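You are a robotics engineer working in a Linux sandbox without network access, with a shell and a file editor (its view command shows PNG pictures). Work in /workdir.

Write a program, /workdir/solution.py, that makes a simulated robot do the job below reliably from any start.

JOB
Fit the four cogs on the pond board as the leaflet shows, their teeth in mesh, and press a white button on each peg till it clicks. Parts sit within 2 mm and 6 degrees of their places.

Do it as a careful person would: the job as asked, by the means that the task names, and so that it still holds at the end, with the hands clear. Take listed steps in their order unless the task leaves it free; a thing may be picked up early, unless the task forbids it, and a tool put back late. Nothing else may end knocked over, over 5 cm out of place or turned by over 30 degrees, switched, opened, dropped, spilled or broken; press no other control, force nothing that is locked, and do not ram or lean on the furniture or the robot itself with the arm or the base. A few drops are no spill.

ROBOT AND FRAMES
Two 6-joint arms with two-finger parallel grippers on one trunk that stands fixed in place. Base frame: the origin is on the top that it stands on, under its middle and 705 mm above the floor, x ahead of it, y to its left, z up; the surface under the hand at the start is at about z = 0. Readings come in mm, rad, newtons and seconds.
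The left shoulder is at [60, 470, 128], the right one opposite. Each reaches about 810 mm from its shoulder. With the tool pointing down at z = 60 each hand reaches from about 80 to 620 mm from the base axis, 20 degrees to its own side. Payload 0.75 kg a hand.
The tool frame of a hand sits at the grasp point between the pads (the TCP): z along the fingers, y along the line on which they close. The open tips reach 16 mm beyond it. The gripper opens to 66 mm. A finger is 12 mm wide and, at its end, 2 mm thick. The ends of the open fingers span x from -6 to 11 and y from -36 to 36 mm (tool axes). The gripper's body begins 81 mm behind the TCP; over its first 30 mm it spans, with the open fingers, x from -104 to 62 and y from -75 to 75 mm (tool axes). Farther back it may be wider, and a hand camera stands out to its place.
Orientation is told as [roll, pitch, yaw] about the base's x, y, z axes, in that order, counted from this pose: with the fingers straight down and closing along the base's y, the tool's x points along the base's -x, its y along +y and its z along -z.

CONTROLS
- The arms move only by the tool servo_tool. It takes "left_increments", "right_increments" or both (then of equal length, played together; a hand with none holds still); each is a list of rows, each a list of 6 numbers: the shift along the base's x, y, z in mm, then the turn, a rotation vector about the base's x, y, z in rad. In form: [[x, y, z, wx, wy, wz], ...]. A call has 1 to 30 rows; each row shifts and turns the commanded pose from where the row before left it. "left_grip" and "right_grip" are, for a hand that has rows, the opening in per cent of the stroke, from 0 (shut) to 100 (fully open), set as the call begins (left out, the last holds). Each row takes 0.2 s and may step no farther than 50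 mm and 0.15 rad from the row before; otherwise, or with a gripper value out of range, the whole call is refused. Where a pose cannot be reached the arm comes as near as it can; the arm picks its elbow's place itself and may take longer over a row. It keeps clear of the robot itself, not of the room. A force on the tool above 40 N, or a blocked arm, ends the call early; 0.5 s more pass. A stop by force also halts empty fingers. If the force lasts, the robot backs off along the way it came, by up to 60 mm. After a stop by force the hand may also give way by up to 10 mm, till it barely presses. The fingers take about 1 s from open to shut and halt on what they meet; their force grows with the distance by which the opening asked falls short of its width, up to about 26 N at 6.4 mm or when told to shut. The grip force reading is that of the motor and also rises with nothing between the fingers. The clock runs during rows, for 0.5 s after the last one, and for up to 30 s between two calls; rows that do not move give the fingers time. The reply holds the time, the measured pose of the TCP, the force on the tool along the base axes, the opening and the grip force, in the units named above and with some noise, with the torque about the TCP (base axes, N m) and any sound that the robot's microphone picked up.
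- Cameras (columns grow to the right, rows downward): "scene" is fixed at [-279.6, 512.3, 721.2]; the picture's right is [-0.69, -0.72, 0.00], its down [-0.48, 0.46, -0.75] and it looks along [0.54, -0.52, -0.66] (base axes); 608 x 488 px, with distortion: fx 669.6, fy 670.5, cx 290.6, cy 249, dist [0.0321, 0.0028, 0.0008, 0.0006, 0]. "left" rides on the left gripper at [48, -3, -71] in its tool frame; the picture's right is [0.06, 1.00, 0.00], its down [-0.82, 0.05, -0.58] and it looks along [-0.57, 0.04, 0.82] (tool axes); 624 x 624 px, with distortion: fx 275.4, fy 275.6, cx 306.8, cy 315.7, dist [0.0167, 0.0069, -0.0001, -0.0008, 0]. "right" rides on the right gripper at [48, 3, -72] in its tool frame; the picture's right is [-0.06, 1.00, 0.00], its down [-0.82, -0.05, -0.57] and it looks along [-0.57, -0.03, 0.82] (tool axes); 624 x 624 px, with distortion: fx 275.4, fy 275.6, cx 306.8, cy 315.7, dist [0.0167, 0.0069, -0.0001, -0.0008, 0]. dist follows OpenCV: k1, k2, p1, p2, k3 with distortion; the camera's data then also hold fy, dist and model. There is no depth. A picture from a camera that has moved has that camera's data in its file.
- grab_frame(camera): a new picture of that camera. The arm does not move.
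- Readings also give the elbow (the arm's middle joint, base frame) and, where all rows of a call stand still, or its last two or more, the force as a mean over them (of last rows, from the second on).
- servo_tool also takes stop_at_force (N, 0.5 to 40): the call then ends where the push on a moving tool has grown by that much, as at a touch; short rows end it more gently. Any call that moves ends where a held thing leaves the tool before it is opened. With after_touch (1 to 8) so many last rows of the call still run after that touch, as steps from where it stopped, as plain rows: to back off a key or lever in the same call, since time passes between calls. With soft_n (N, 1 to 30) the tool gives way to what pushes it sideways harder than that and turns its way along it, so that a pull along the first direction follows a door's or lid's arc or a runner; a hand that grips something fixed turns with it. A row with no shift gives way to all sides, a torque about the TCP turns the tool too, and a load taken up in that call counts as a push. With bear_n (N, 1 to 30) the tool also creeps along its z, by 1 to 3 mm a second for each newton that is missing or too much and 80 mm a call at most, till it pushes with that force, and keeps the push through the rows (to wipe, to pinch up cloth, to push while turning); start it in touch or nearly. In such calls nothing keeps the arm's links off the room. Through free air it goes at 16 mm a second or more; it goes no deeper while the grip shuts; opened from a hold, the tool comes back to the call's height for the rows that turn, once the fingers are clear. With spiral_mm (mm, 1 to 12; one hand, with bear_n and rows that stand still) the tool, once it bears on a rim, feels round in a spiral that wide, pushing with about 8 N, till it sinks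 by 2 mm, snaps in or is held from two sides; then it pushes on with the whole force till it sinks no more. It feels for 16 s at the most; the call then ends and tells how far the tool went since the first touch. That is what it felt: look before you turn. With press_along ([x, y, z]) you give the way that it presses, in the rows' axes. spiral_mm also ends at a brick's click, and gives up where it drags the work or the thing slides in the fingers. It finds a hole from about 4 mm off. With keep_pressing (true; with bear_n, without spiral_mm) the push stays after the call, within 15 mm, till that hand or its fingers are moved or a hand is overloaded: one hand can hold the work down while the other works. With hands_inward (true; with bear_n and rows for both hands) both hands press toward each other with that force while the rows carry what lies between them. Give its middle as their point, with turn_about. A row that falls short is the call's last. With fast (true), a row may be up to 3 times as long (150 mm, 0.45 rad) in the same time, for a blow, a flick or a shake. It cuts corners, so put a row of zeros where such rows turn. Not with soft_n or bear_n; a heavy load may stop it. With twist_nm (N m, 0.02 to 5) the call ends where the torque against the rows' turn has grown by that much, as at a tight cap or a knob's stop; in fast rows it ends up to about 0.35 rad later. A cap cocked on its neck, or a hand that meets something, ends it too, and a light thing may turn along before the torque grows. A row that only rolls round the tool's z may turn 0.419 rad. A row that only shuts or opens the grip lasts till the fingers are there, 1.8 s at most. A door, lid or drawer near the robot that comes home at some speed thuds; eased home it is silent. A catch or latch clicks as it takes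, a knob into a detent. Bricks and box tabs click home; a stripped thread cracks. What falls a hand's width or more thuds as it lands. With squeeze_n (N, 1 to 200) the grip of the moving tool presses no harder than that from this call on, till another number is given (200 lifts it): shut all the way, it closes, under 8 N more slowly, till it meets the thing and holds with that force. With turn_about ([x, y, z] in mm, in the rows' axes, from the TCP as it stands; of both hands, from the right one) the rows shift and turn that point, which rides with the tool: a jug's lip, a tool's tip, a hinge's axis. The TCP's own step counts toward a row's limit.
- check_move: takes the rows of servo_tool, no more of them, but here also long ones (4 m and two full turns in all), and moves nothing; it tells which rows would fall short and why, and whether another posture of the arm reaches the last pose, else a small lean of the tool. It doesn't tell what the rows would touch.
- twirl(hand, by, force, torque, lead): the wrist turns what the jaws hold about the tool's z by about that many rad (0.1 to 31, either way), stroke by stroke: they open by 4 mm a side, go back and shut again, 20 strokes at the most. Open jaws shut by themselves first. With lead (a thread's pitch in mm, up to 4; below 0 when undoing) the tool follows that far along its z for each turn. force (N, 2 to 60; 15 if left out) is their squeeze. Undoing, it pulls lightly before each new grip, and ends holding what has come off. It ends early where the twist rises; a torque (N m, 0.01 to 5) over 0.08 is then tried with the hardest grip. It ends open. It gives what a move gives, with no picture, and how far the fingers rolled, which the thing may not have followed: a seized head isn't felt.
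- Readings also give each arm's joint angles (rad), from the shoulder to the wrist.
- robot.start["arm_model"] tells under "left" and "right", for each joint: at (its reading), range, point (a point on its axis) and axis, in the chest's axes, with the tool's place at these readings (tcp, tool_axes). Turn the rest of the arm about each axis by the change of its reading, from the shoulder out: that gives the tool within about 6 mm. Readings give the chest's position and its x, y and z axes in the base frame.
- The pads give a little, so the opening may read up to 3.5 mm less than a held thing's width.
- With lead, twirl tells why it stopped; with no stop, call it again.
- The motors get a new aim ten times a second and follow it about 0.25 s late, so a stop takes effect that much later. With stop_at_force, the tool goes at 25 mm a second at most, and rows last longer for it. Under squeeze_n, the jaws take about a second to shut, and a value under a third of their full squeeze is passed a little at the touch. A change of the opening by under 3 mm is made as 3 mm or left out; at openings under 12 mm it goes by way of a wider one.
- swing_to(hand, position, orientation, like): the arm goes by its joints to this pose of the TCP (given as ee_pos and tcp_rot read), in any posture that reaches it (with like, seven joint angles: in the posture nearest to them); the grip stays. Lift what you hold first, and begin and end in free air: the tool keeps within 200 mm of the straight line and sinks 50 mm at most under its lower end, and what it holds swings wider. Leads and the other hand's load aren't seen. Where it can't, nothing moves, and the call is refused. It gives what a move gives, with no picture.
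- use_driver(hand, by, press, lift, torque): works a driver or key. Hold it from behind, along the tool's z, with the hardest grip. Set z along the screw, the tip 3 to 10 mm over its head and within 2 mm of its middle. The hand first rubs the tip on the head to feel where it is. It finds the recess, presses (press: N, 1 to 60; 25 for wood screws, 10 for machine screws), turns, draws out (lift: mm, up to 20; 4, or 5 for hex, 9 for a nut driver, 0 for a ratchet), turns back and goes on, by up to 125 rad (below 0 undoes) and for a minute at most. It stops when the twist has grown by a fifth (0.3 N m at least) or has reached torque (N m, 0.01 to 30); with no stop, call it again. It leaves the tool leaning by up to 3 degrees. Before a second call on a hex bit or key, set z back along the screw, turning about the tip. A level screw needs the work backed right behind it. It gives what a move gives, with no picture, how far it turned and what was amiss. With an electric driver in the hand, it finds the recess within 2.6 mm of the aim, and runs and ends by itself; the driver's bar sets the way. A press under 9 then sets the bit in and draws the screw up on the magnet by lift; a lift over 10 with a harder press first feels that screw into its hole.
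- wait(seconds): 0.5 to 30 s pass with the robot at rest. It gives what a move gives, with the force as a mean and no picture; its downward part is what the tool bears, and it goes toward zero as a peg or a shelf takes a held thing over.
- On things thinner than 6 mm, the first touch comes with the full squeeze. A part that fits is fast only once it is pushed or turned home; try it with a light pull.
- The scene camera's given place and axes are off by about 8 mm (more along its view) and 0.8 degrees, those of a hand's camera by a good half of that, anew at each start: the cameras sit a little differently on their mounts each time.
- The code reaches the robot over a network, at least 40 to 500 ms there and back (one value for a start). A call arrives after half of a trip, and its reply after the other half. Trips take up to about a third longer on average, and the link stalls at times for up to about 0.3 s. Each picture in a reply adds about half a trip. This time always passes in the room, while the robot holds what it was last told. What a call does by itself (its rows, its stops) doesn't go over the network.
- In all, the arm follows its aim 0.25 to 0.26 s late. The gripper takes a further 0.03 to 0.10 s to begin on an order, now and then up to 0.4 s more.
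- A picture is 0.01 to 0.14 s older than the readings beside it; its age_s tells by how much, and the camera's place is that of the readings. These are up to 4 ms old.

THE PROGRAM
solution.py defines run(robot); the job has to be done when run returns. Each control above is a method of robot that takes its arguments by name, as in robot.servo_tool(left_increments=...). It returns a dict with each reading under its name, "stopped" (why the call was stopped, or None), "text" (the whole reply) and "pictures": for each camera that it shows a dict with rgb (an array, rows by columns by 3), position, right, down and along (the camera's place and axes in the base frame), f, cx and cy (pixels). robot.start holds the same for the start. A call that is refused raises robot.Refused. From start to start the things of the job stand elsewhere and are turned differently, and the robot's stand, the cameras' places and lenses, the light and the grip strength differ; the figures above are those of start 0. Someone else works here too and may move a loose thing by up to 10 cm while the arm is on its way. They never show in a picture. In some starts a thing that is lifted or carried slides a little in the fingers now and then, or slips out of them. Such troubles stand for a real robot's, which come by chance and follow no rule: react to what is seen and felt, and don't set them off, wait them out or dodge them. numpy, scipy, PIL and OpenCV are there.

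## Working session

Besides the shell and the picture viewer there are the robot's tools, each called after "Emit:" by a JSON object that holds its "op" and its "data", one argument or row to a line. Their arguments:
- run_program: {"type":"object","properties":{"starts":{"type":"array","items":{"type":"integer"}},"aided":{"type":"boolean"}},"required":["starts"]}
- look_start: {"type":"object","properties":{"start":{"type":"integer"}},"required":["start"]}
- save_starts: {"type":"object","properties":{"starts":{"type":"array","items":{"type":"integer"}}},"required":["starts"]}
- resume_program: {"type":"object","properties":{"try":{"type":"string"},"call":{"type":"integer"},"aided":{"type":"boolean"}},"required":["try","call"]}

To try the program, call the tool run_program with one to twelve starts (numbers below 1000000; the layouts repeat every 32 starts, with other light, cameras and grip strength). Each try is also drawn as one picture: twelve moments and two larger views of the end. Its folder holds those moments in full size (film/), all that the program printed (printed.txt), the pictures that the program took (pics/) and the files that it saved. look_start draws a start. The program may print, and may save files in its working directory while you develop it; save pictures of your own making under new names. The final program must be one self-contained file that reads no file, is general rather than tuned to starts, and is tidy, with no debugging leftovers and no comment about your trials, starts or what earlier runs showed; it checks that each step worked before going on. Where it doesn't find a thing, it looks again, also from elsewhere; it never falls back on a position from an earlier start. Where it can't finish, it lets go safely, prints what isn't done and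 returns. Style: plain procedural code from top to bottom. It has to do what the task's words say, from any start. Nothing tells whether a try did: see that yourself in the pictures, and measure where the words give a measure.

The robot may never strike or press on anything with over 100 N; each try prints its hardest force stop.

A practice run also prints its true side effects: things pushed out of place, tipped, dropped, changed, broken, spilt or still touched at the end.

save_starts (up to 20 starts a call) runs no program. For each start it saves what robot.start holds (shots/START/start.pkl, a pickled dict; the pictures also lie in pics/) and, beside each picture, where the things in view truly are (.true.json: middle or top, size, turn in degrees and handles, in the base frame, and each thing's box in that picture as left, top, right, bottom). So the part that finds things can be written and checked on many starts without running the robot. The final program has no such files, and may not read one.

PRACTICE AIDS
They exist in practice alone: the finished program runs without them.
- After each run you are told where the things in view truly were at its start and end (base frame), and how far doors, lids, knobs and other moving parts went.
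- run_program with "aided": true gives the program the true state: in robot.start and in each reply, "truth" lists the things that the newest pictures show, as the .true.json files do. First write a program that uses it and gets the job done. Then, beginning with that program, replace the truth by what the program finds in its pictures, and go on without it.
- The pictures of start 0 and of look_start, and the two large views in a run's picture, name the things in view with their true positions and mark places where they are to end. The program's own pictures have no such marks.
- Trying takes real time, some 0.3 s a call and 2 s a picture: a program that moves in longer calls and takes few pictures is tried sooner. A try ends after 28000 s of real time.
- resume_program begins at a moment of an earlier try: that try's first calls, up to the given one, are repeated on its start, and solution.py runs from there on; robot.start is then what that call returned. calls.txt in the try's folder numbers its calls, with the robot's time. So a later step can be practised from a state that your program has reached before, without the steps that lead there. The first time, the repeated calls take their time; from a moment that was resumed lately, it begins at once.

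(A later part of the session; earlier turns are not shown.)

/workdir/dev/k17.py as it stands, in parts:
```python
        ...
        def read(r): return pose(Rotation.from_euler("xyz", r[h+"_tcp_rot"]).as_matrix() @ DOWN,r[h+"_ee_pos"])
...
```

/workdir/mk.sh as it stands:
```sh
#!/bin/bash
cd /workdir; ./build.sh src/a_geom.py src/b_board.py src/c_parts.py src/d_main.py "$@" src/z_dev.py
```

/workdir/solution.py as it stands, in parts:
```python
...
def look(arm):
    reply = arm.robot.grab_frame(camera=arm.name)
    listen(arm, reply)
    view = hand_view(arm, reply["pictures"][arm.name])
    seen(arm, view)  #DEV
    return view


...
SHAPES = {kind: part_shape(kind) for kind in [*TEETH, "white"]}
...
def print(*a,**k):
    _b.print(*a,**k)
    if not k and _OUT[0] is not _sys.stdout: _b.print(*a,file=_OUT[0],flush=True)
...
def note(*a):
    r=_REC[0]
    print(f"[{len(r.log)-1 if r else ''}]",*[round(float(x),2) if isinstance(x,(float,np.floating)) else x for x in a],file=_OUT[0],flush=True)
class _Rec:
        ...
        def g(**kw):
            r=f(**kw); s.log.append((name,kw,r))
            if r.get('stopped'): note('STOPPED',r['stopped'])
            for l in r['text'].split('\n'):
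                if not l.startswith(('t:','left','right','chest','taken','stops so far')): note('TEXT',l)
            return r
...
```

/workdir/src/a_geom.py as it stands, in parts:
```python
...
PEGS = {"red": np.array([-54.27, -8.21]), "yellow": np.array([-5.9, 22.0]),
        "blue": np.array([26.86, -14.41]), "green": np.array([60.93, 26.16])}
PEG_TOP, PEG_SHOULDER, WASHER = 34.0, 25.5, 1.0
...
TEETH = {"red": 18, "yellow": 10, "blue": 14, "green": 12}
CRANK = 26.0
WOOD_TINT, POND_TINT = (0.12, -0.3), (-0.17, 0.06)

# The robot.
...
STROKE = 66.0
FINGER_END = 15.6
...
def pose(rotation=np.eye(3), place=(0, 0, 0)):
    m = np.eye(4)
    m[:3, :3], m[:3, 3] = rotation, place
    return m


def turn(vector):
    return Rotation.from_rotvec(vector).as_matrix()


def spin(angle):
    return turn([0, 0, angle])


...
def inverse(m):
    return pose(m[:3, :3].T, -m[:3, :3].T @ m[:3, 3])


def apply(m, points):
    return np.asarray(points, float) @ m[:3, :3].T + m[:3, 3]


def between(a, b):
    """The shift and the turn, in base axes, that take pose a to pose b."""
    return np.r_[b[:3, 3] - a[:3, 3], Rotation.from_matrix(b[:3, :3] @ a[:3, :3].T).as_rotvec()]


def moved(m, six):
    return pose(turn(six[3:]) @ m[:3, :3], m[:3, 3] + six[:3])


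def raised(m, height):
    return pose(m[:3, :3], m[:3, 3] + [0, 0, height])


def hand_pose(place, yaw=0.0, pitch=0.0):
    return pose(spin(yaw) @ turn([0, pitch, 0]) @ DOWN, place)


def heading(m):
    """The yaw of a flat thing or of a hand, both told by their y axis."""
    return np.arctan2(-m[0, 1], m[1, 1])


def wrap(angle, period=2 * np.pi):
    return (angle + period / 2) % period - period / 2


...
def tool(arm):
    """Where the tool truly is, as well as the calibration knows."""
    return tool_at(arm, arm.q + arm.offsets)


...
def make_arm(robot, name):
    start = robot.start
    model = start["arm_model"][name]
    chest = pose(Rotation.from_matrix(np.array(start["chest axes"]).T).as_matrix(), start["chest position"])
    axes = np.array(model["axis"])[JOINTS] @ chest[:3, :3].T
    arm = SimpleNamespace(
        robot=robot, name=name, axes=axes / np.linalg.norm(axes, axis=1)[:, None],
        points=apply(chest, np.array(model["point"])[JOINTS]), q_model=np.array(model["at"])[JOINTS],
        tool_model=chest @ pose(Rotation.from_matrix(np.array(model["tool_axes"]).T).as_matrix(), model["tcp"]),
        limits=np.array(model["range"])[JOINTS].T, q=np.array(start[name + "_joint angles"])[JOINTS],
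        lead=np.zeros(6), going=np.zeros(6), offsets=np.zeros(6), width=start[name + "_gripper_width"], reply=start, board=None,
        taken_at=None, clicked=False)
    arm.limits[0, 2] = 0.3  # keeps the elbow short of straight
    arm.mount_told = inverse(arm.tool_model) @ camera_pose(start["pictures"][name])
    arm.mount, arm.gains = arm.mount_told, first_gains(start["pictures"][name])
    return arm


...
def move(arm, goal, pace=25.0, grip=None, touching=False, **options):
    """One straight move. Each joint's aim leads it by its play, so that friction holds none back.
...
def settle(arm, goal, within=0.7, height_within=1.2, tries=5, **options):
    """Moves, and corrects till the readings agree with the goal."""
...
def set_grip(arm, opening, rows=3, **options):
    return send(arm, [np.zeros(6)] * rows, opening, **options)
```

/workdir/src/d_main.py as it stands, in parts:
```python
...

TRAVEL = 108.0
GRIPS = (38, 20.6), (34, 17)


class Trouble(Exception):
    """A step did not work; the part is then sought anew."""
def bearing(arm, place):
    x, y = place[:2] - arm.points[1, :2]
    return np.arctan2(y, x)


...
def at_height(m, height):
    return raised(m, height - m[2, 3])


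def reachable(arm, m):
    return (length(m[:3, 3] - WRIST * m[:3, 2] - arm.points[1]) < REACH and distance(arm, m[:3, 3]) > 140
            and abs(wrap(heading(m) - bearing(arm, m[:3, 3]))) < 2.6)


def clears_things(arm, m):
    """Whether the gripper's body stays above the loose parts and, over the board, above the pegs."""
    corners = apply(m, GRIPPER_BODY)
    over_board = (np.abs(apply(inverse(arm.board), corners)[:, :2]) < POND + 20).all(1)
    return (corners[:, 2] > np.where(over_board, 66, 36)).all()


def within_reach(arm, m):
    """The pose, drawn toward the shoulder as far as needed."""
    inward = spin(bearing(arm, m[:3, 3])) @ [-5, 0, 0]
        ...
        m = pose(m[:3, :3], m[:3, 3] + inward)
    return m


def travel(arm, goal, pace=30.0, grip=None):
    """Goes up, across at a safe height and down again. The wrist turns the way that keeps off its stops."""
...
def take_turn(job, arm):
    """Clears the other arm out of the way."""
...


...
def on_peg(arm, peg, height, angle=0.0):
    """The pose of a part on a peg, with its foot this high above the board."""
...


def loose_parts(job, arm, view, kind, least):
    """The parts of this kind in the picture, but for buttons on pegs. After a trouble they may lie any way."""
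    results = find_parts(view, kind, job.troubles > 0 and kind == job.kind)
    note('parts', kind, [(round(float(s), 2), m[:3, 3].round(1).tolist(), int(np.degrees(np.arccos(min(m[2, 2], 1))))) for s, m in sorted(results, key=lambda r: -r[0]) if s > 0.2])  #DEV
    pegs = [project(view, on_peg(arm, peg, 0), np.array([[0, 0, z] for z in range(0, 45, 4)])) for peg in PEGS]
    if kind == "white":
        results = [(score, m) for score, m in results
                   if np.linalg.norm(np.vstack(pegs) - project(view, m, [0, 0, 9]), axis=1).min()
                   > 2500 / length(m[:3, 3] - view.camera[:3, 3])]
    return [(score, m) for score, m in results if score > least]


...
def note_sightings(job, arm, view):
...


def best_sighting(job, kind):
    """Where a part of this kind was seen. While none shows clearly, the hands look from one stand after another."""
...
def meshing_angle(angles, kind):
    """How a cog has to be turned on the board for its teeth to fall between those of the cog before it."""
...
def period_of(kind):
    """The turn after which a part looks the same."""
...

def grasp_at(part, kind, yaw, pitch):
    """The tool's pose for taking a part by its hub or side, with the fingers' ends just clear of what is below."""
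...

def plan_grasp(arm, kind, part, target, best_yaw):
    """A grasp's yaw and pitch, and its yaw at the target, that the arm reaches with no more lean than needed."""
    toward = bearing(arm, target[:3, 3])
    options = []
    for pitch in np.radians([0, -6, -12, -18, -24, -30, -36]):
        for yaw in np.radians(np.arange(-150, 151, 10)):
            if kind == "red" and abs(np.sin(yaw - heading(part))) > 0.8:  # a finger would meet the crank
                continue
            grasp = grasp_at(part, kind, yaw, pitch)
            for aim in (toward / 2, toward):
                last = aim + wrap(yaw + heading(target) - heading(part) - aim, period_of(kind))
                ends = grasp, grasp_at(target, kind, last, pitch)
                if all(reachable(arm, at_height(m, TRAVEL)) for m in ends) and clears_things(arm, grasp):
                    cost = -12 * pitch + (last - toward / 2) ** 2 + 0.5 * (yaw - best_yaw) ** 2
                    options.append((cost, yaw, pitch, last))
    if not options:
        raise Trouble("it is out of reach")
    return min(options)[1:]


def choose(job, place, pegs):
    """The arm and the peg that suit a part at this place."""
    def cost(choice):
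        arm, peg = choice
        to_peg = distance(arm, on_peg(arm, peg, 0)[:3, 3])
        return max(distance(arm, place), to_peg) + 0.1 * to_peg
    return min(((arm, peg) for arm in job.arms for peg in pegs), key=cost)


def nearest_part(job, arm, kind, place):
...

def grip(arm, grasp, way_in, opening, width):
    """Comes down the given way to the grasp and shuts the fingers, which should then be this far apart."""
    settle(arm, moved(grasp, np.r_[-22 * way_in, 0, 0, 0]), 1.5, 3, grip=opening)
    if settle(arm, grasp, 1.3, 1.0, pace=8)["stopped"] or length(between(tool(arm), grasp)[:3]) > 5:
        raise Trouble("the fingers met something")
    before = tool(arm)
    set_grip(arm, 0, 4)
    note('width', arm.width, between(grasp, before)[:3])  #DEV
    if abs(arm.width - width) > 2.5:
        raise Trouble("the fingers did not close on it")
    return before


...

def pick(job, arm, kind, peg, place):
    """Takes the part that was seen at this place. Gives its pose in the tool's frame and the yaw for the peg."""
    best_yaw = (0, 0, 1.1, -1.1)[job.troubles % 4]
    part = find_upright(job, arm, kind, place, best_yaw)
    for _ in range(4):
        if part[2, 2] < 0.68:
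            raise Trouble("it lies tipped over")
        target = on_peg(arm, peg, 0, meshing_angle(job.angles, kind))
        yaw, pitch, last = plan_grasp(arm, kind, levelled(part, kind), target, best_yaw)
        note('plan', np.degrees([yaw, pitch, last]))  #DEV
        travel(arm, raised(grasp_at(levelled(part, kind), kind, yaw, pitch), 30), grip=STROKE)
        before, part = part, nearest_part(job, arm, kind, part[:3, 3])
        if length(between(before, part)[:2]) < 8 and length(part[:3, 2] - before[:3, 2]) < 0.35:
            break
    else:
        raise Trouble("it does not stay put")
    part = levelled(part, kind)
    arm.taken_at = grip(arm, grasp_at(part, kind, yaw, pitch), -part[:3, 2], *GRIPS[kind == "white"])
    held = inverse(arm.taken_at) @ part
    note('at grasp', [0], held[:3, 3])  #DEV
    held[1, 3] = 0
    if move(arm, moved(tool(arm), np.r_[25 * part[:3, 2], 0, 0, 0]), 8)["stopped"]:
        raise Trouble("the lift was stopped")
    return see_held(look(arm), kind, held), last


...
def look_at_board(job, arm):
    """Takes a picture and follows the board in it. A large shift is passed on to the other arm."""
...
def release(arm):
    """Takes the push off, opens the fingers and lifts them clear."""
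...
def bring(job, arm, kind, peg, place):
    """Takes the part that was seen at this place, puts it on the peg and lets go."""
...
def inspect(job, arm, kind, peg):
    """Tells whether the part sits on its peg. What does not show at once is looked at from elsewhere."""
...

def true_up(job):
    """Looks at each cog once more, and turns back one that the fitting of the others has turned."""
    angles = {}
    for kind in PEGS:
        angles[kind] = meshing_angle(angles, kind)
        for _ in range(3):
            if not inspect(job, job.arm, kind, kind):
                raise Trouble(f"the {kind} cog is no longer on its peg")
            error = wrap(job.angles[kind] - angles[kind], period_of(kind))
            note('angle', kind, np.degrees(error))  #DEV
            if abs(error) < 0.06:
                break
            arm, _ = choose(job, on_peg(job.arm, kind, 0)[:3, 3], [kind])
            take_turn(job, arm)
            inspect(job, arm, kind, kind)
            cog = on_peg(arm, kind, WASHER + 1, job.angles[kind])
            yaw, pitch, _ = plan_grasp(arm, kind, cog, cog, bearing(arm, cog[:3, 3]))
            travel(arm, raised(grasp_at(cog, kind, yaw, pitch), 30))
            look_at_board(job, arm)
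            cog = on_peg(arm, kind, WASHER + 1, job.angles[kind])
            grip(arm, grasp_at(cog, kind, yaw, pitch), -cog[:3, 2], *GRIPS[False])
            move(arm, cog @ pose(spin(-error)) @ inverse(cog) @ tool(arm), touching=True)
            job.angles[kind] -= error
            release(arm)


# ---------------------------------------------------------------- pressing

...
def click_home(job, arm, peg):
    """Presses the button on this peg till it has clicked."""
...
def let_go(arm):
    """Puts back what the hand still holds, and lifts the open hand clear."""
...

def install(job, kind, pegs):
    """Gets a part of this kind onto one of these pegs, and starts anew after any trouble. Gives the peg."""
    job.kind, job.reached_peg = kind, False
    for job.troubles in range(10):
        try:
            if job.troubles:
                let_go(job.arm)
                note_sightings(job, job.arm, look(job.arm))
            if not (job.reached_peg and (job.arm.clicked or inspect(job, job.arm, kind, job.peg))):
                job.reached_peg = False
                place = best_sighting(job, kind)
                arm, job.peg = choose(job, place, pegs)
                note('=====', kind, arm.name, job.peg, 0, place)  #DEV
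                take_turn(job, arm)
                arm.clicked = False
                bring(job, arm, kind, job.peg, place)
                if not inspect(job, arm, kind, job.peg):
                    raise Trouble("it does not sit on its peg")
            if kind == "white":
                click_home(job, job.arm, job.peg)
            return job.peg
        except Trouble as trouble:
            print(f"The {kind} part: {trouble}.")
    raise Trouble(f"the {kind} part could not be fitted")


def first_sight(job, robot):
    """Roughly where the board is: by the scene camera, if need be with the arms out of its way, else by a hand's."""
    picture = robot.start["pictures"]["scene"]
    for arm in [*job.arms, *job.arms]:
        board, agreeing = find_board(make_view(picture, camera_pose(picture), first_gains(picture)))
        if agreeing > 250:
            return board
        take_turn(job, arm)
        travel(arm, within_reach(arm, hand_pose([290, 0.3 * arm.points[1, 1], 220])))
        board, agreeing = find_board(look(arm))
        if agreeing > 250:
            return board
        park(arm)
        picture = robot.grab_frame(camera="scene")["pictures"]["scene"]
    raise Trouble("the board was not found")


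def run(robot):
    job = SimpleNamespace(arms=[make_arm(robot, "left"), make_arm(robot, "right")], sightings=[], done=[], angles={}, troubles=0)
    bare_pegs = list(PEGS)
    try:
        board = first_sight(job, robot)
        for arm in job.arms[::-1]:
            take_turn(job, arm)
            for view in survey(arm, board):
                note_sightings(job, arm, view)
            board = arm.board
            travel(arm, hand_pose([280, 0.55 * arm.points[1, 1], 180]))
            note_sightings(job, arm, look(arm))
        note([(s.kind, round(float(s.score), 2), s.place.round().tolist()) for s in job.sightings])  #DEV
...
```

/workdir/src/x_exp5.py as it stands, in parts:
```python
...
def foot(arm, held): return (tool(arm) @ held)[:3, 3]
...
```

View /workdir/view/a.png

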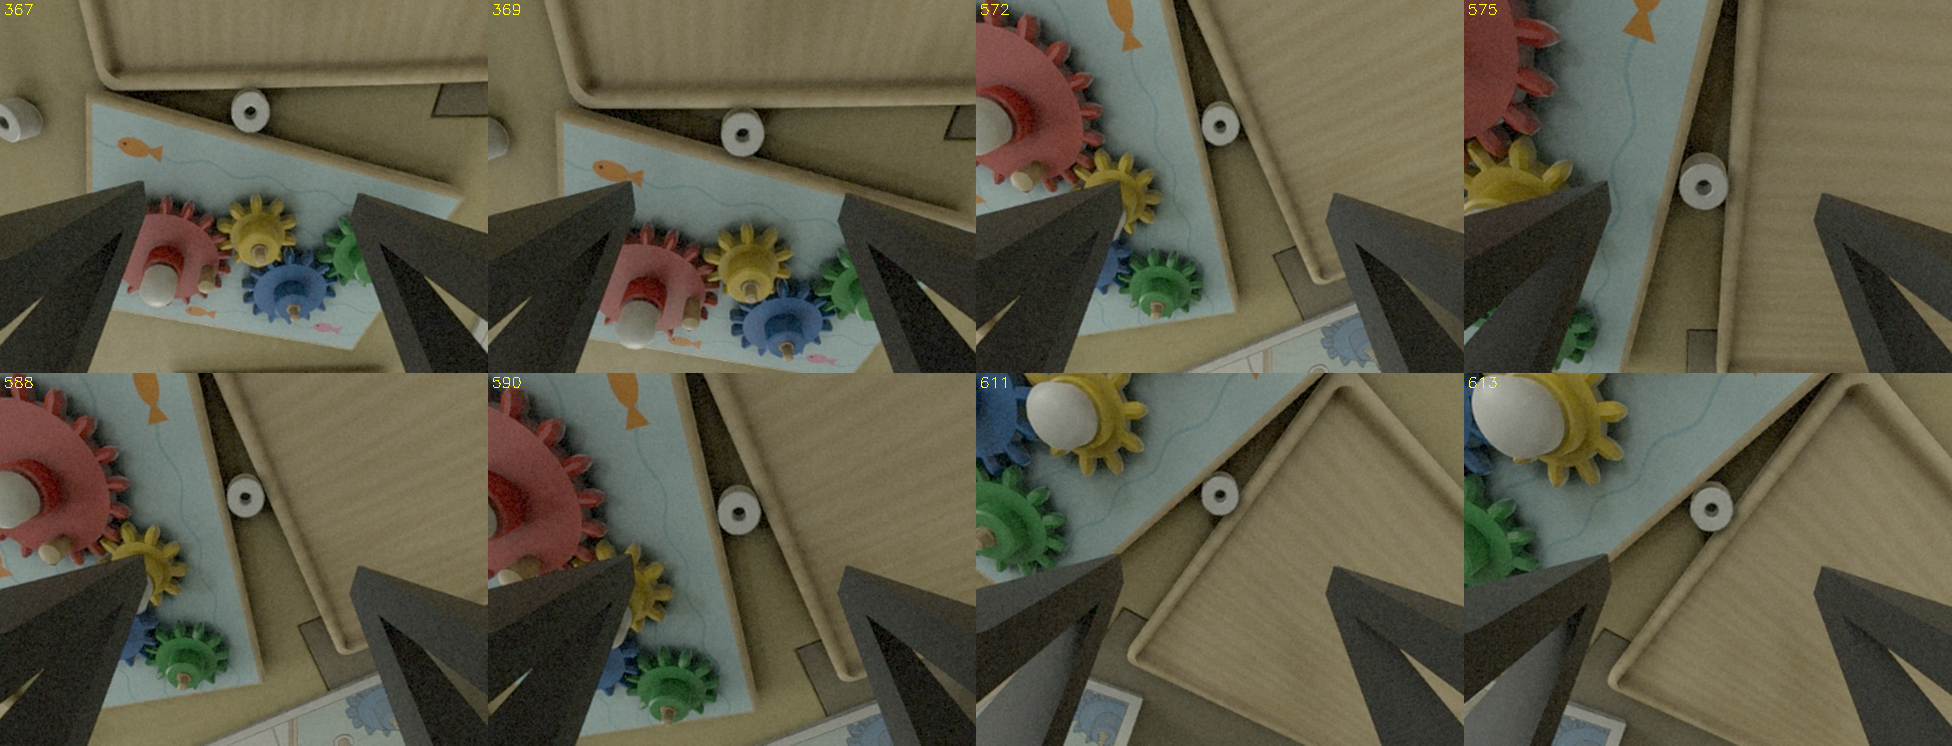

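```bash
cd /workdir; cp src/d_main.py src/old_d_main_017.py; python3 - <<'E'
import re
p='src/d_main.py'; s=open(p).read()

s=s.replace('''TRAVEL = 108.0
GRIPS = (38, 20.6), (34, 17)

''','''TRAVEL = 108.0  # the height at which a held part clears the pegs

''')

a=s.index('def plan_grasp'); b=s.index('def choose')
s=s[:a]+'''def crowding(arm, yaw):
    """What speaks against this yaw, after the fingers have met something on their way down at other yaws."""
    return sum(4 * np.exp(-2 * wrap(yaw - blocked, np.pi) ** 2) for blocked in arm.blocked)


def plan_grasp(arm, kind, part, target, best_yaw):
    """A grasp's yaw and pitch, and its yaw at the target, that the arm reaches with no more lean than needed."""
    toward = bearing(arm, target[:3, 3])
    options = []
    for pitch in np.radians([0, -6, -12, -18, -24, -30, -36]):
        for yaw in np.radians(np.arange(-150, 151, 10)):
            if kind == "red" and abs(np.sin(yaw - heading(part))) > 0.8:  # a finger would meet the crank
                continue
            grasp = grasp_at(part, kind, yaw, pitch)
            for aim in (toward / 2, toward):
                last = aim + wrap(yaw + heading(target) - heading(part) - aim, period_of(kind))
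                ends = grasp, grasp_at(target, kind, last, pitch)
                if all(reachable(arm, at_height(m, TRAVEL)) for m in ends) and clears_things(arm, grasp):
                    cost = -12 * pitch + (last - toward / 2) ** 2 + 0.5 * (yaw - best_yaw) ** 2
                    options.append((cost + crowding(arm, yaw), yaw, pitch, last))
    if not options:
        raise Trouble("it is out of reach")
    return min(options)[1:]


'''+s[b:]

a=s.index('def grip('); b=s.index('def pick(')
s=s[:a]+'''def grip(arm, grasp, way_in, width):
    """Feels its way down to the grasp and shuts the fingers, which should then be this far apart."""
    settle(arm, moved(grasp, np.r_[-22 * way_in, 0, 0, 0]), 1.5, 3, grip=width + 17)
    move(arm, grasp, 3, stop_at_force=18)
    note('descent', between(grasp, tool(arm))[:3], arm.reply[arm.name + '_ft_force'])  #DEV
    if between(tool(arm), grasp)[:3] @ way_in > 3.5 or settle(arm, grasp, 1.3, 1.0, pace=8)["stopped"]:
        arm.blocked.append(heading(grasp))
        raise Trouble("the fingers met something")
    before = tool(arm)
    set_grip(arm, 0, 4)
    note('width', arm.width, between(grasp, before)[:3])  #DEV
    if abs(arm.width - width) > 2.5:
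        raise Trouble("the fingers did not close on it")
    return before


def plan_righting(arm, kind, part):
    """The tool's poses for gripping a tipped part and for letting it go on a clear spot, leaned toward upright.

    A button is taken by its middle, a cog by the upper edge of its disc."""
    def leaned(place, way, lean):
        return pose(spin(way) @ turn([0, lean, 0]), place) @ hand

    tilt, toward = np.arccos(part[2, 2]), np.arctan2(part[1, 2], part[0, 2])
    leans, corners = np.radians(np.arange(-40, 41, 5)), np.vstack(SHAPES[kind])
    if kind == "white":
        hand, point = hand_pose([4, 0, FINGER_END - 4]), apply(part, [0, 0, 8])
        ways = [(toward + k * np.pi / 8, lean) for k in range(16) for lean in leans]
    else:
        hand = hand_pose([0, 4, FINGER_END], np.pi / 2)
        point = apply(part, [0, 0, 4.5]) + max(2 * TEETH[kind] - 11, 13) * leaned([0, 0, 0], toward, tilt)[:3, 1]
        ways = [(toward, tilt - np.pi / 2), (toward + np.pi, np.pi / 2 - tilt)]
    spot = np.r_[point[:2], apply(part, corners)[:, 2].min()] if arm.clear_spot is None else arm.clear_spot
    options = []
    for way, first in ways:
        grasp = leaned(point, way, first)
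        for last in leans if reachable(arm, grasp) and clears_things(arm, grasp) else ():
            end = leaned(spot, bearing(arm, spot) - heading(hand), last)
            after = end @ inverse(grasp) @ part
            end = raised(end, spot[2] + 2.5 - apply(after, corners)[:, 2].min())
            if reachable(arm, end) and clears_things(arm, end):
                cost = max(np.arccos(min(after[2, 2], 1)), 0.45 if kind == "white" else 1.05)
                cost += 0.3 * np.sin(tilt) * abs(np.sin(2 * (way - toward))) + crowding(arm, heading(grasp))
                options.append((cost + 0.1 * (first ** 2 + last ** 2) + 0.02 * abs(heading(grasp)), grasp, end))
    if not options:
        raise Trouble("it lies tipped over, out of reach")
    return min(options, key=lambda option: option[0])[1:]


def stand_up(arm, kind, part):
    """Takes a part that lies tipped over and lets it topple onto its foot. Gives the place where it should be."""
    grasp, end = plan_righting(arm, kind, part)
    note('STAND UP', np.degrees(np.arccos(part[2, 2])), 'to', np.degrees(np.arccos((end @ inverse(grasp) @ part)[2, 2])), np.degrees(heading(grasp)), grasp[:3, 2], end[:3, 2], end[:3, 3])  #DEV
    travel(arm, grasp @ pose(place=[0, 0, -30]))
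    arm.taken_at = grip(arm, grasp, grasp[:3, 2], 18 if kind == "white" else 8)
    move(arm, raised(grasp, 25), 8)
    for m in (grasp, end):
        travel(arm, within_reach(arm, at_height(m, TRAVEL + 3 * TEETH.get(kind, 0))))
    travel(arm, raised(end, 15))
    move(arm, end, 5, touching=True)
    set_grip(arm, 40 if kind == "white" else STROKE)
    arm.taken_at, arm.blocked = None, []
    move(arm, raised(end @ pose(place=[0, 0, -25]), 15), 12)
    return (end @ inverse(grasp) @ part)[:3, 3]


def find_upright(job, arm, kind, place, yaw):
    """The pose of the part near this place, as seen from above. One that lies tipped over is stood up first."""
    for _ in range(5):
        for height in (TRAVEL, 82) if job.wary else (TRAVEL,):
            stand = hand_pose([*place[:2], height], bearing(arm, place) / 2 + yaw) @ pose(place=[-10, 0, 0])
            travel(arm, within_reach(arm, stand), grip=STROKE)
            part = nearest_part(job, arm, kind, place)
            place = part[:3, 3]
        if part[2, 2] > 0.68:
            return part
        place = stand_up(arm, kind, part)
    raise Trouble("it cannot be stood up")


'''+s[b:]
s=s.replace('''-part[:3, 2], *GRIPS[kind == "white"])
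''','''-part[:3, 2], BUTTON_GRIP if kind == "white" else HUB_GRIP)
    if kind != "white" and not job.troubles:
        arm.clear_spot = part[:3, 3]
''')
s=s.replace("job.troubles > 0 and kind == job.kind","job.wary and kind == job.kind")

a=s.index('def true_up'); b=s.index('# ---------------------------------------------------------------- pressing')
s=s[:a]+'''def turn_cog(job, kind, angle):
    """Turns a cog on its peg to this angle."""
    arm, _ = choose(job, on_peg(job.arm, kind, 0)[:3, 3], [kind])
    take_turn(job, arm)
    inspect(job, arm, kind, kind)
    cog = on_peg(arm, kind, WASHER + 1, job.angles[kind])
    yaw, pitch, _ = plan_grasp(arm, kind, cog, cog, bearing(arm, cog[:3, 3]))
    travel(arm, raised(grasp_at(cog, kind, yaw, pitch), 30))
    look_at_board(job, arm)
    cog = on_peg(arm, kind, WASHER + 1, job.angles[kind])
    grip(arm, grasp_at(cog, kind, yaw, pitch), -cog[:3, 2], HUB_GRIP)
    error = wrap(job.angles[kind] - angle, period_of(kind))
    move(arm, cog @ pose(spin(-error)) @ inverse(cog) @ tool(arm), touching=True)
    job.angles[kind] -= error
    release(arm)


'''+s[b:]

a=s.index('def install'); b=s.index('def first_sight')
s=s[:a]+'''def install(job, kind, pegs):
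    """Gets a part of this kind onto one of these pegs, and starts anew after any trouble. Gives the peg."""
    job.kind, job.reached_peg = kind, False
    for arm in job.arms:
        arm.blocked = []
    for job.troubles in range(12):
        job.wary = job.dropped or job.troubles > 0
        try:
            if job.troubles:
                let_go(job.arm)
                note_sightings(job, job.arm, look(job.arm))
            if not (job.reached_peg and (job.arm.clicked or inspect(job, job.arm, kind, job.peg))):
                job.reached_peg = False
                place = best_sighting(job, kind)
                arm, job.peg = choose(job, place, pegs)
                note('=====', kind, arm.name, job.peg, 0, place)  #DEV
                take_turn(job, arm)
                arm.clicked = False
                bring(job, arm, kind, job.peg, place)
                if not inspect(job, arm, kind, job.peg):
                    raise Trouble("it does not sit on its peg")
            if kind == "white":
                click_home(job, job.arm, job.peg)
            return job.peg
        except Trouble as trouble:
            print(f"The {kind} part: {trouble}.")
            job.dropped |= job.arm.taken_at is not None
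    raise Trouble(f"the {kind} part could not be fitted")


def true_up(job, kind, angle):
    """Looks at a cog once more, and turns it back to this angle if the fitting of the others has turned it."""
    for _ in range(5):
        if not inspect(job, job.arm, kind, kind):
            job.done.remove(kind)
            job.done.append(install(job, kind, [kind]))
        note('angle', kind, np.degrees(wrap(job.angles[kind] - angle, period_of(kind))))  #DEV
        if abs(wrap(job.angles[kind] - angle, period_of(kind))) < 0.06:
            return
        try:
            turn_cog(job, kind, angle)
        except Trouble as trouble:
            print(f"The {kind} cog: {trouble}.")
            let_go(job.arm)
    print(f"The {kind} cog is in mesh, but not turned as the leaflet shows.")


'''+s[b:]
s=s.replace('''    job = SimpleNamespace(arms=[make_arm(robot, "left"), make_arm(robot, "right")], sightings=[], done=[], angles={}, troubles=0)
    bare_pegs = list(PEGS)
''','''    job = SimpleNamespace(arms=[make_arm(robot, "left"), make_arm(robot, "right")], sightings=[], done=[],
                          angles={}, wary=False, dropped=False)
    bare_pegs, angles = list(PEGS), {}
''')
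s=s.replace('''        true_up(job)
''','''        for kind in PEGS:
            angles[kind] = meshing_angle(angles, kind)
            true_up(job, kind, angles[kind])
''')
open(p,'w').write(s)

p='src/a_geom.py'; s=open(p).read()
s=s.replace('''CRANK = 26.0
''','''CRANK = 26.0
HUB_GRIP, BUTTON_GRIP = 20.6, 17.0  # the opening that is read with the part in the fingers
''')
s=s.replace('''        lead=np.zeros(6), going=np.zeros(6), offsets=np.zeros(6), width=start[name + "_gripper_width"], reply=start, board=None,
        taken_at=None, clicked=False)''','''        lead=np.zeros(6), going=np.zeros(6), offsets=np.zeros(6), width=start[name + "_gripper_width"],
        reply=start, board=None, taken_at=None, clear_spot=None, blocked=[], clicked=False)''')
open(p,'w').write(s)
E
cat > dev/k36.py <<'E'
import sys,pickle,time; sys.path[:0]=['.']
import numpy as np
import solution as S
from types import SimpleNamespace as N
log,kp=pickle.load(open('runs/017_start208/log.pkl','rb'))
st=[k for k in kp if k[1]=='view' and k[2]=='left'][-1][3]
arm=N(**st); arm.blocked=[]; 
for spot in (None,np.array([300,380,6.])):
  arm.clear_spot=spot
  for kind,tilt in (('white',90),('white',125),('white',165),('yellow',133),('red',133),('blue',95)):
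    for way in (0,1.5,3,-1.5):
        R=S.spin(way)@S.turn([0,np.radians(tilt),0]); m=S.pose(R,[230,245,0]); c=np.vstack(S.SHAPES[kind]); m=S.raised(m,-S.apply(m,c)[:,2].min())
        t=time.time()
        try: g,e=S.plan_righting(arm,kind,m)
        except S.Trouble as x: print(kind,tilt,way,x); continue
        h=S.inverse(g)@m; a=e@h
        print(kind,tilt,way,'->',round(np.degrees(np.arccos(a[2,2]))),'head',round(np.degrees(S.heading(g))),g[:3,2],e[:3,2],'centre in tool',S.apply(h,[0,0,8 if kind=='white' else 4.5]),'axis',h[:3,2],'z',round(g[2,3]),round(e[2,3]),round(time.time()-t,1))
E
./mk.sh src/x_drop.py; python3 dev/k36.py
```

```text
white 90 0 -> 35 head 0 [-0.26  0.   -0.97] [ 0.4  -0.5  -0.77] centre in tool [ 4.   0.  11.6] axis [-0.97  0.   -0.26] z 19 26 0.3
white 90 1.5 -> 25 head 86 [-0.03 -0.42 -0.91] [ 0.4  -0.51 -0.77] centre in tool [ 4.   0.  11.6] axis [-0.91  0.   -0.42] z 18 25 0.2
white 90 3 -> 25 head 172 [ 0.42 -0.06 -0.91] [ 0.38 -0.52 -0.77] centre in tool [ 4.   0.  11.6] axis [-0.91  0.   -0.42] z 18 25 0.2
white 90 -1.5 -> 35 head -86 [-0.02  0.26 -0.97] [ 0.38 -0.52 -0.77] centre in tool [ 4.  -0.  11.6] axis [-0.97 -0.   -0.26] z 19 26 0.2
white 125 0 -> 70 head 0 [-0.26  0.   -0.97] [ 0.4  -0.51 -0.77] centre in tool [ 4.   0.  11.6] axis [-0.94  0.    0.34] z 20 25 0.2
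white 125 1.5 -> 55 head 86 [-0.04 -0.5  -0.87] [ 0.4  -0.51 -0.77] centre in tool [ 4.  -0.  11.6] axis [-1.    0.    0.09] z 18 26 0.2
white 125 3 -> 55 head 172 [ 0.49 -0.07 -0.87] [ 0.38 -0.52 -0.77] centre in tool [ 4.   0.  11.6] axis [-1.    0.    0.09] z 18 26 0.2
white 125 -1.5 -> 70 head -86 [-0.02  0.26 -0.97] [ 0.38 -0.52 -0.77] centre in tool [ 4.   0.  11.6] axis [-0.94 -0.    0.34] z 20 25 0.2
white 165 0 -> 96 head 22 [-0.46 -0.19 -0.87] [ 0.39 -0.51 -0.77] centre in tool [ 4.  -0.  11.6] axis [-0.69 -0.1   0.72] z 18 23 0.2
white 165 1.5 -> 95 head 86 [-0.04 -0.5  -0.87] [ 0.39 -0.51 -0.77] centre in tool [ 4.   0.  11.6] axis [-0.71  0.    0.71] z 18 23 0.2
white 165 3 -> 95 head 172 [ 0.49 -0.07 -0.87] [ 0.39 -0.51 -0.77] centre in tool [ 4.  -0.  11.6] axis [-0.71 -0.    0.71] z 18 23 0.2
white 165 -1.5 -> 99 head -131 [ 0.33  0.38 -0.87] [ 0.39 -0.51 -0.77] centre in tool [ 4.  -0.  11.6] axis [-0.64  0.18  0.75] z 18 24 0.2
yellow 133 0 it lies tipped over, out of reach
yellow 133 1.5 -> 60 head -4 [-0.05 -0.68 -0.73] [ 0.39  0.31 -0.87] centre in tool [ 4.   0.  28.6] axis [0. 1. 0.] z 41 50 0.0
yellow 133 3 -> 60 head 82 [ 0.68 -0.1  -0.73] [ 0.41  0.29 -0.87] centre in tool [ 4.   0.  28.6] axis [ 0.  1. -0.] z 41 50 0.0
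yellow 133 -1.5 it lies tipped over, out of reach
red 133 0 -> 60 head 90 [-0.68  0.   -0.73] [-0.38 -0.32 -0.87] centre in tool [ 4.  -0.  40.6] axis [-0. -1.  0.] z 62 74 0.0
red 133 1.5 -> 60 head -4 [-0.05 -0.68 -0.73] [ 0.38  0.32 -0.87] centre in tool [ 4.  -0.  40.6] axis [0. 1. 0.] z 62 74 0.0
red 133 3 -> 60 head 82 [ 0.68 -0.1  -0.73] [ 0.41  0.28 -0.87] centre in tool [ 4.   0.  40.6] axis [ 0.  1. -0.] z 62 74 0.0
red 133 -1.5 -> 60 head 4 [-0.05  0.68 -0.73] [-0.41 -0.29 -0.87] centre in tool [ 4.   0.  40.6] axis [-0. -1. -0.] z 62 74 0.0
blue 95 0 -> 60 head 90 [-0.09  0.   -1.  ] [-0.39 -0.31 -0.87] centre in tool [ 4.  -0.  32.6] axis [-0. -1. -0.] z 64 60 0.0
blue 95 1.5 -> 60 head -4 [-0.01 -0.09 -1.  ] [ 0.39  0.31 -0.87] centre in tool [ 4.  -0.  32.6] axis [ 0.  1. -0.] z 64 60 0.0
blue 95 3 -> 60 head 82 [ 0.09 -0.01 -1.  ] [ 0.4   0.3  -0.87] centre in tool [ 4.  -0.  32.6] axis [ 0.  1. -0.] z 64 60 0.0
blue 95 -1.5 -> 60 head 4 [-0.01  0.09 -1.  ] [-0.4  -0.3  -0.87] centre in tool [ 4.   0.  32.6] axis [-0. -1. -0.] z 64 60 0.0
white 90 0 -> 35 head 0 [-0.26  0.   -0.97] [ 0.6  -0.23 -0.77] centre in tool [ 4.   0.  11.6] axis [-0.97  0.   -0.26] z 19 32 0.2
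white 90 1.5 -> 25 head -94 [-0.04 -0.57 -0.82] [-0.47  0.18 -0.87] centre in tool [ 4.  -0.  11.6] axis [ 0.82  0.   -0.57] z 21 28 0.2
white 90 3 -> 25 head -8 [ 0.57 -0.08 -0.82] [-0.47  0.18 -0.87] centre in tool [ 4.  -0.  11.6] axis [ 0.82 -0.   -0.57] z 21 28 0.2
white 90 -1.5 -> 35 head 94 [-0.03  0.42 -0.91] [-0.47  0.18 -0.87] centre in tool [ 4.  -0.  11.6] axis [ 0.91 -0.   -0.42] z 21 28 0.2
white 125 0 -> 70 head 0 [-0.26  0.   -0.97] [ 0.6  -0.23 -0.77] centre in tool [ 4.   0.  11.6] axis [-0.94  0.    0.34] z 20 31 0.2
white 125 1.5 -> 55 head 86 [-0.04 -0.5  -0.87] [ 0.6  -0.23 -0.77] centre in tool [ 4.  -0.  11.6] axis [-1.    0.    0.09] z 18 32 0.2
white 125 3 -> 55 head -8 [ 0.64 -0.09 -0.77] [-0.47  0.18 -0.87] centre in tool [ 4.  -0.  11.6] axis [ 1.   -0.   -0.09] z 22 29 0.2
white 125 -1.5 -> 70 head 94 [-0.03  0.42 -0.91] [-0.47  0.18 -0.87] centre in tool [ 4.  -0.  11.6] axis [ 0.98 -0.    0.17] z 22 28 0.2
white 165 0 -> 96 head 22 [-0.46 -0.19 -0.87] [ 0.6  -0.23 -0.77] centre in tool [ 4.  -0.  11.6] axis [-0.69 -0.1   0.72] z 18 29 0.2
white 165 1.5 -> 95 head 86 [-0.04 -0.5  -0.87] [ 0.6  -0.23 -0.77] centre in tool [ 4.   0.  11.6] axis [-0.71  0.    0.71] z 18 29 0.2
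white 165 3 -> 95 head -8 [ 0.64 -0.09 -0.77] [-0.47  0.18 -0.87] centre in tool [ 4.  -0.  11.6] axis [ 0.82 -0.    0.57] z 22 26 0.2
white 165 -1.5 -> 99 head 49 [ 0.42  0.49 -0.77] [-0.47  0.18 -0.87] centre in tool [ 4.  -0.  11.6] axis [ 0.76 -0.18  0.62] z 22 26 0.2
yellow 133 0 it lies tipped over, out of reach
yellow 133 1.5 -> 60 head -4 [-0.05 -0.68 -0.73] [ 0.18  0.47 -0.87] centre in tool [ 4.   0.  28.6] axis [0. 1. 0.] z 41 56 0.0
yellow 133 3 -> 60 head 82 [ 0.68 -0.1  -0.73] [ 0.18  0.47 -0.87] centre in tool [ 4.   0.  28.6] axis [ 0.  1. -0.] z 41 56 0.0
yellow 133 -1.5 it lies tipped over, out of reach
red 133 0 -> 60 head 90 [-0.68  0.   -0.73] [-0.18 -0.47 -0.87] centre in tool [ 4.  -0.  40.6] axis [-0. -1.  0.] z 62 80 0.0
red 133 1.5 -> 60 head -4 [-0.05 -0.68 -0.73] [ 0.18  0.47 -0.87] centre in tool [ 4.  -0.  40.6] axis [0. 1. 0.] z 62 80 0.0
red 133 3 -> 60 head 82 [ 0.68 -0.1  -0.73] [ 0.18  0.47 -0.87] centre in tool [ 4.   0.  40.6] axis [ 0.  1. -0.] z 62 80 0.0
red 133 -1.5 -> 60 head 4 [-0.05  0.68 -0.73] [-0.18 -0.47 -0.87] centre in tool [ 4.   0.  40.6] axis [-0. -1. -0.] z 62 80 0.0
blue 95 0 -> 60 head 90 [-0.09  0.   -1.  ] [-0.18 -0.47 -0.87] centre in tool [ 4.  -0.  32.6] axis [-0. -1. -0.] z 64 66 0.0
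blue 95 1.5 -> 60 head -4 [-0.01 -0.09 -1.  ] [ 0.18  0.47 -0.87] centre in tool [ 4.  -0.  32.6] axis [ 0.  1. -0.] z 64 66 0.0
blue 95 3 -> 60 head 82 [ 0.09 -0.01 -1.  ] [ 0.18  0.47 -0.87] centre in tool [ 4.  -0.  32.6] axis [ 0.  1. -0.] z 64 66 0.0
blue 95 -1.5 -> 60 head 4 [-0.01  0.09 -1.  ] [-0.18 -0.47 -0.87] centre in tool [ 4.   0.  32.6] axis [-0. -1. -0.] z 64 66 0.0/workdir/solution.py:965: RuntimeWarning: invalid value encountered in arccos
  cost = max(np.arccos(min(after[2, 2], 1)), 0.45 if kind == "white" else 1.05)
```

```bash
cd /workdir; python3 - <<'E'
p='src/a_geom.py'; s=open(p).read()
s=s.replace('''def wrap(angle''','''def tilt_of(m):
    return np.arccos(np.clip(m[2, 2], -1, 1))


def wrap(angle''')
open(p,'w').write(s)
p='src/d_main.py'; s=open(p).read()
s=s.replace('tilt, toward = np.arccos(part[2, 2]),','tilt, toward = tilt_of(part),')
s=s.replace('max(np.arccos(min(after[2, 2], 1)), ','max(tilt_of(after), ')
s=s.replace("np.degrees(np.arccos(part[2, 2])), 'to', np.degrees(np.arccos((end @ inverse(grasp) @ part)[2, 2]))","np.degrees(tilt_of(part)), 'to', np.degrees(tilt_of(end @ inverse(grasp) @ part))")
open(p,'w').write(s)
E
./mk.sh src/x_drop.py; python3 -c "import solution"
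```

```text
(no output)
```

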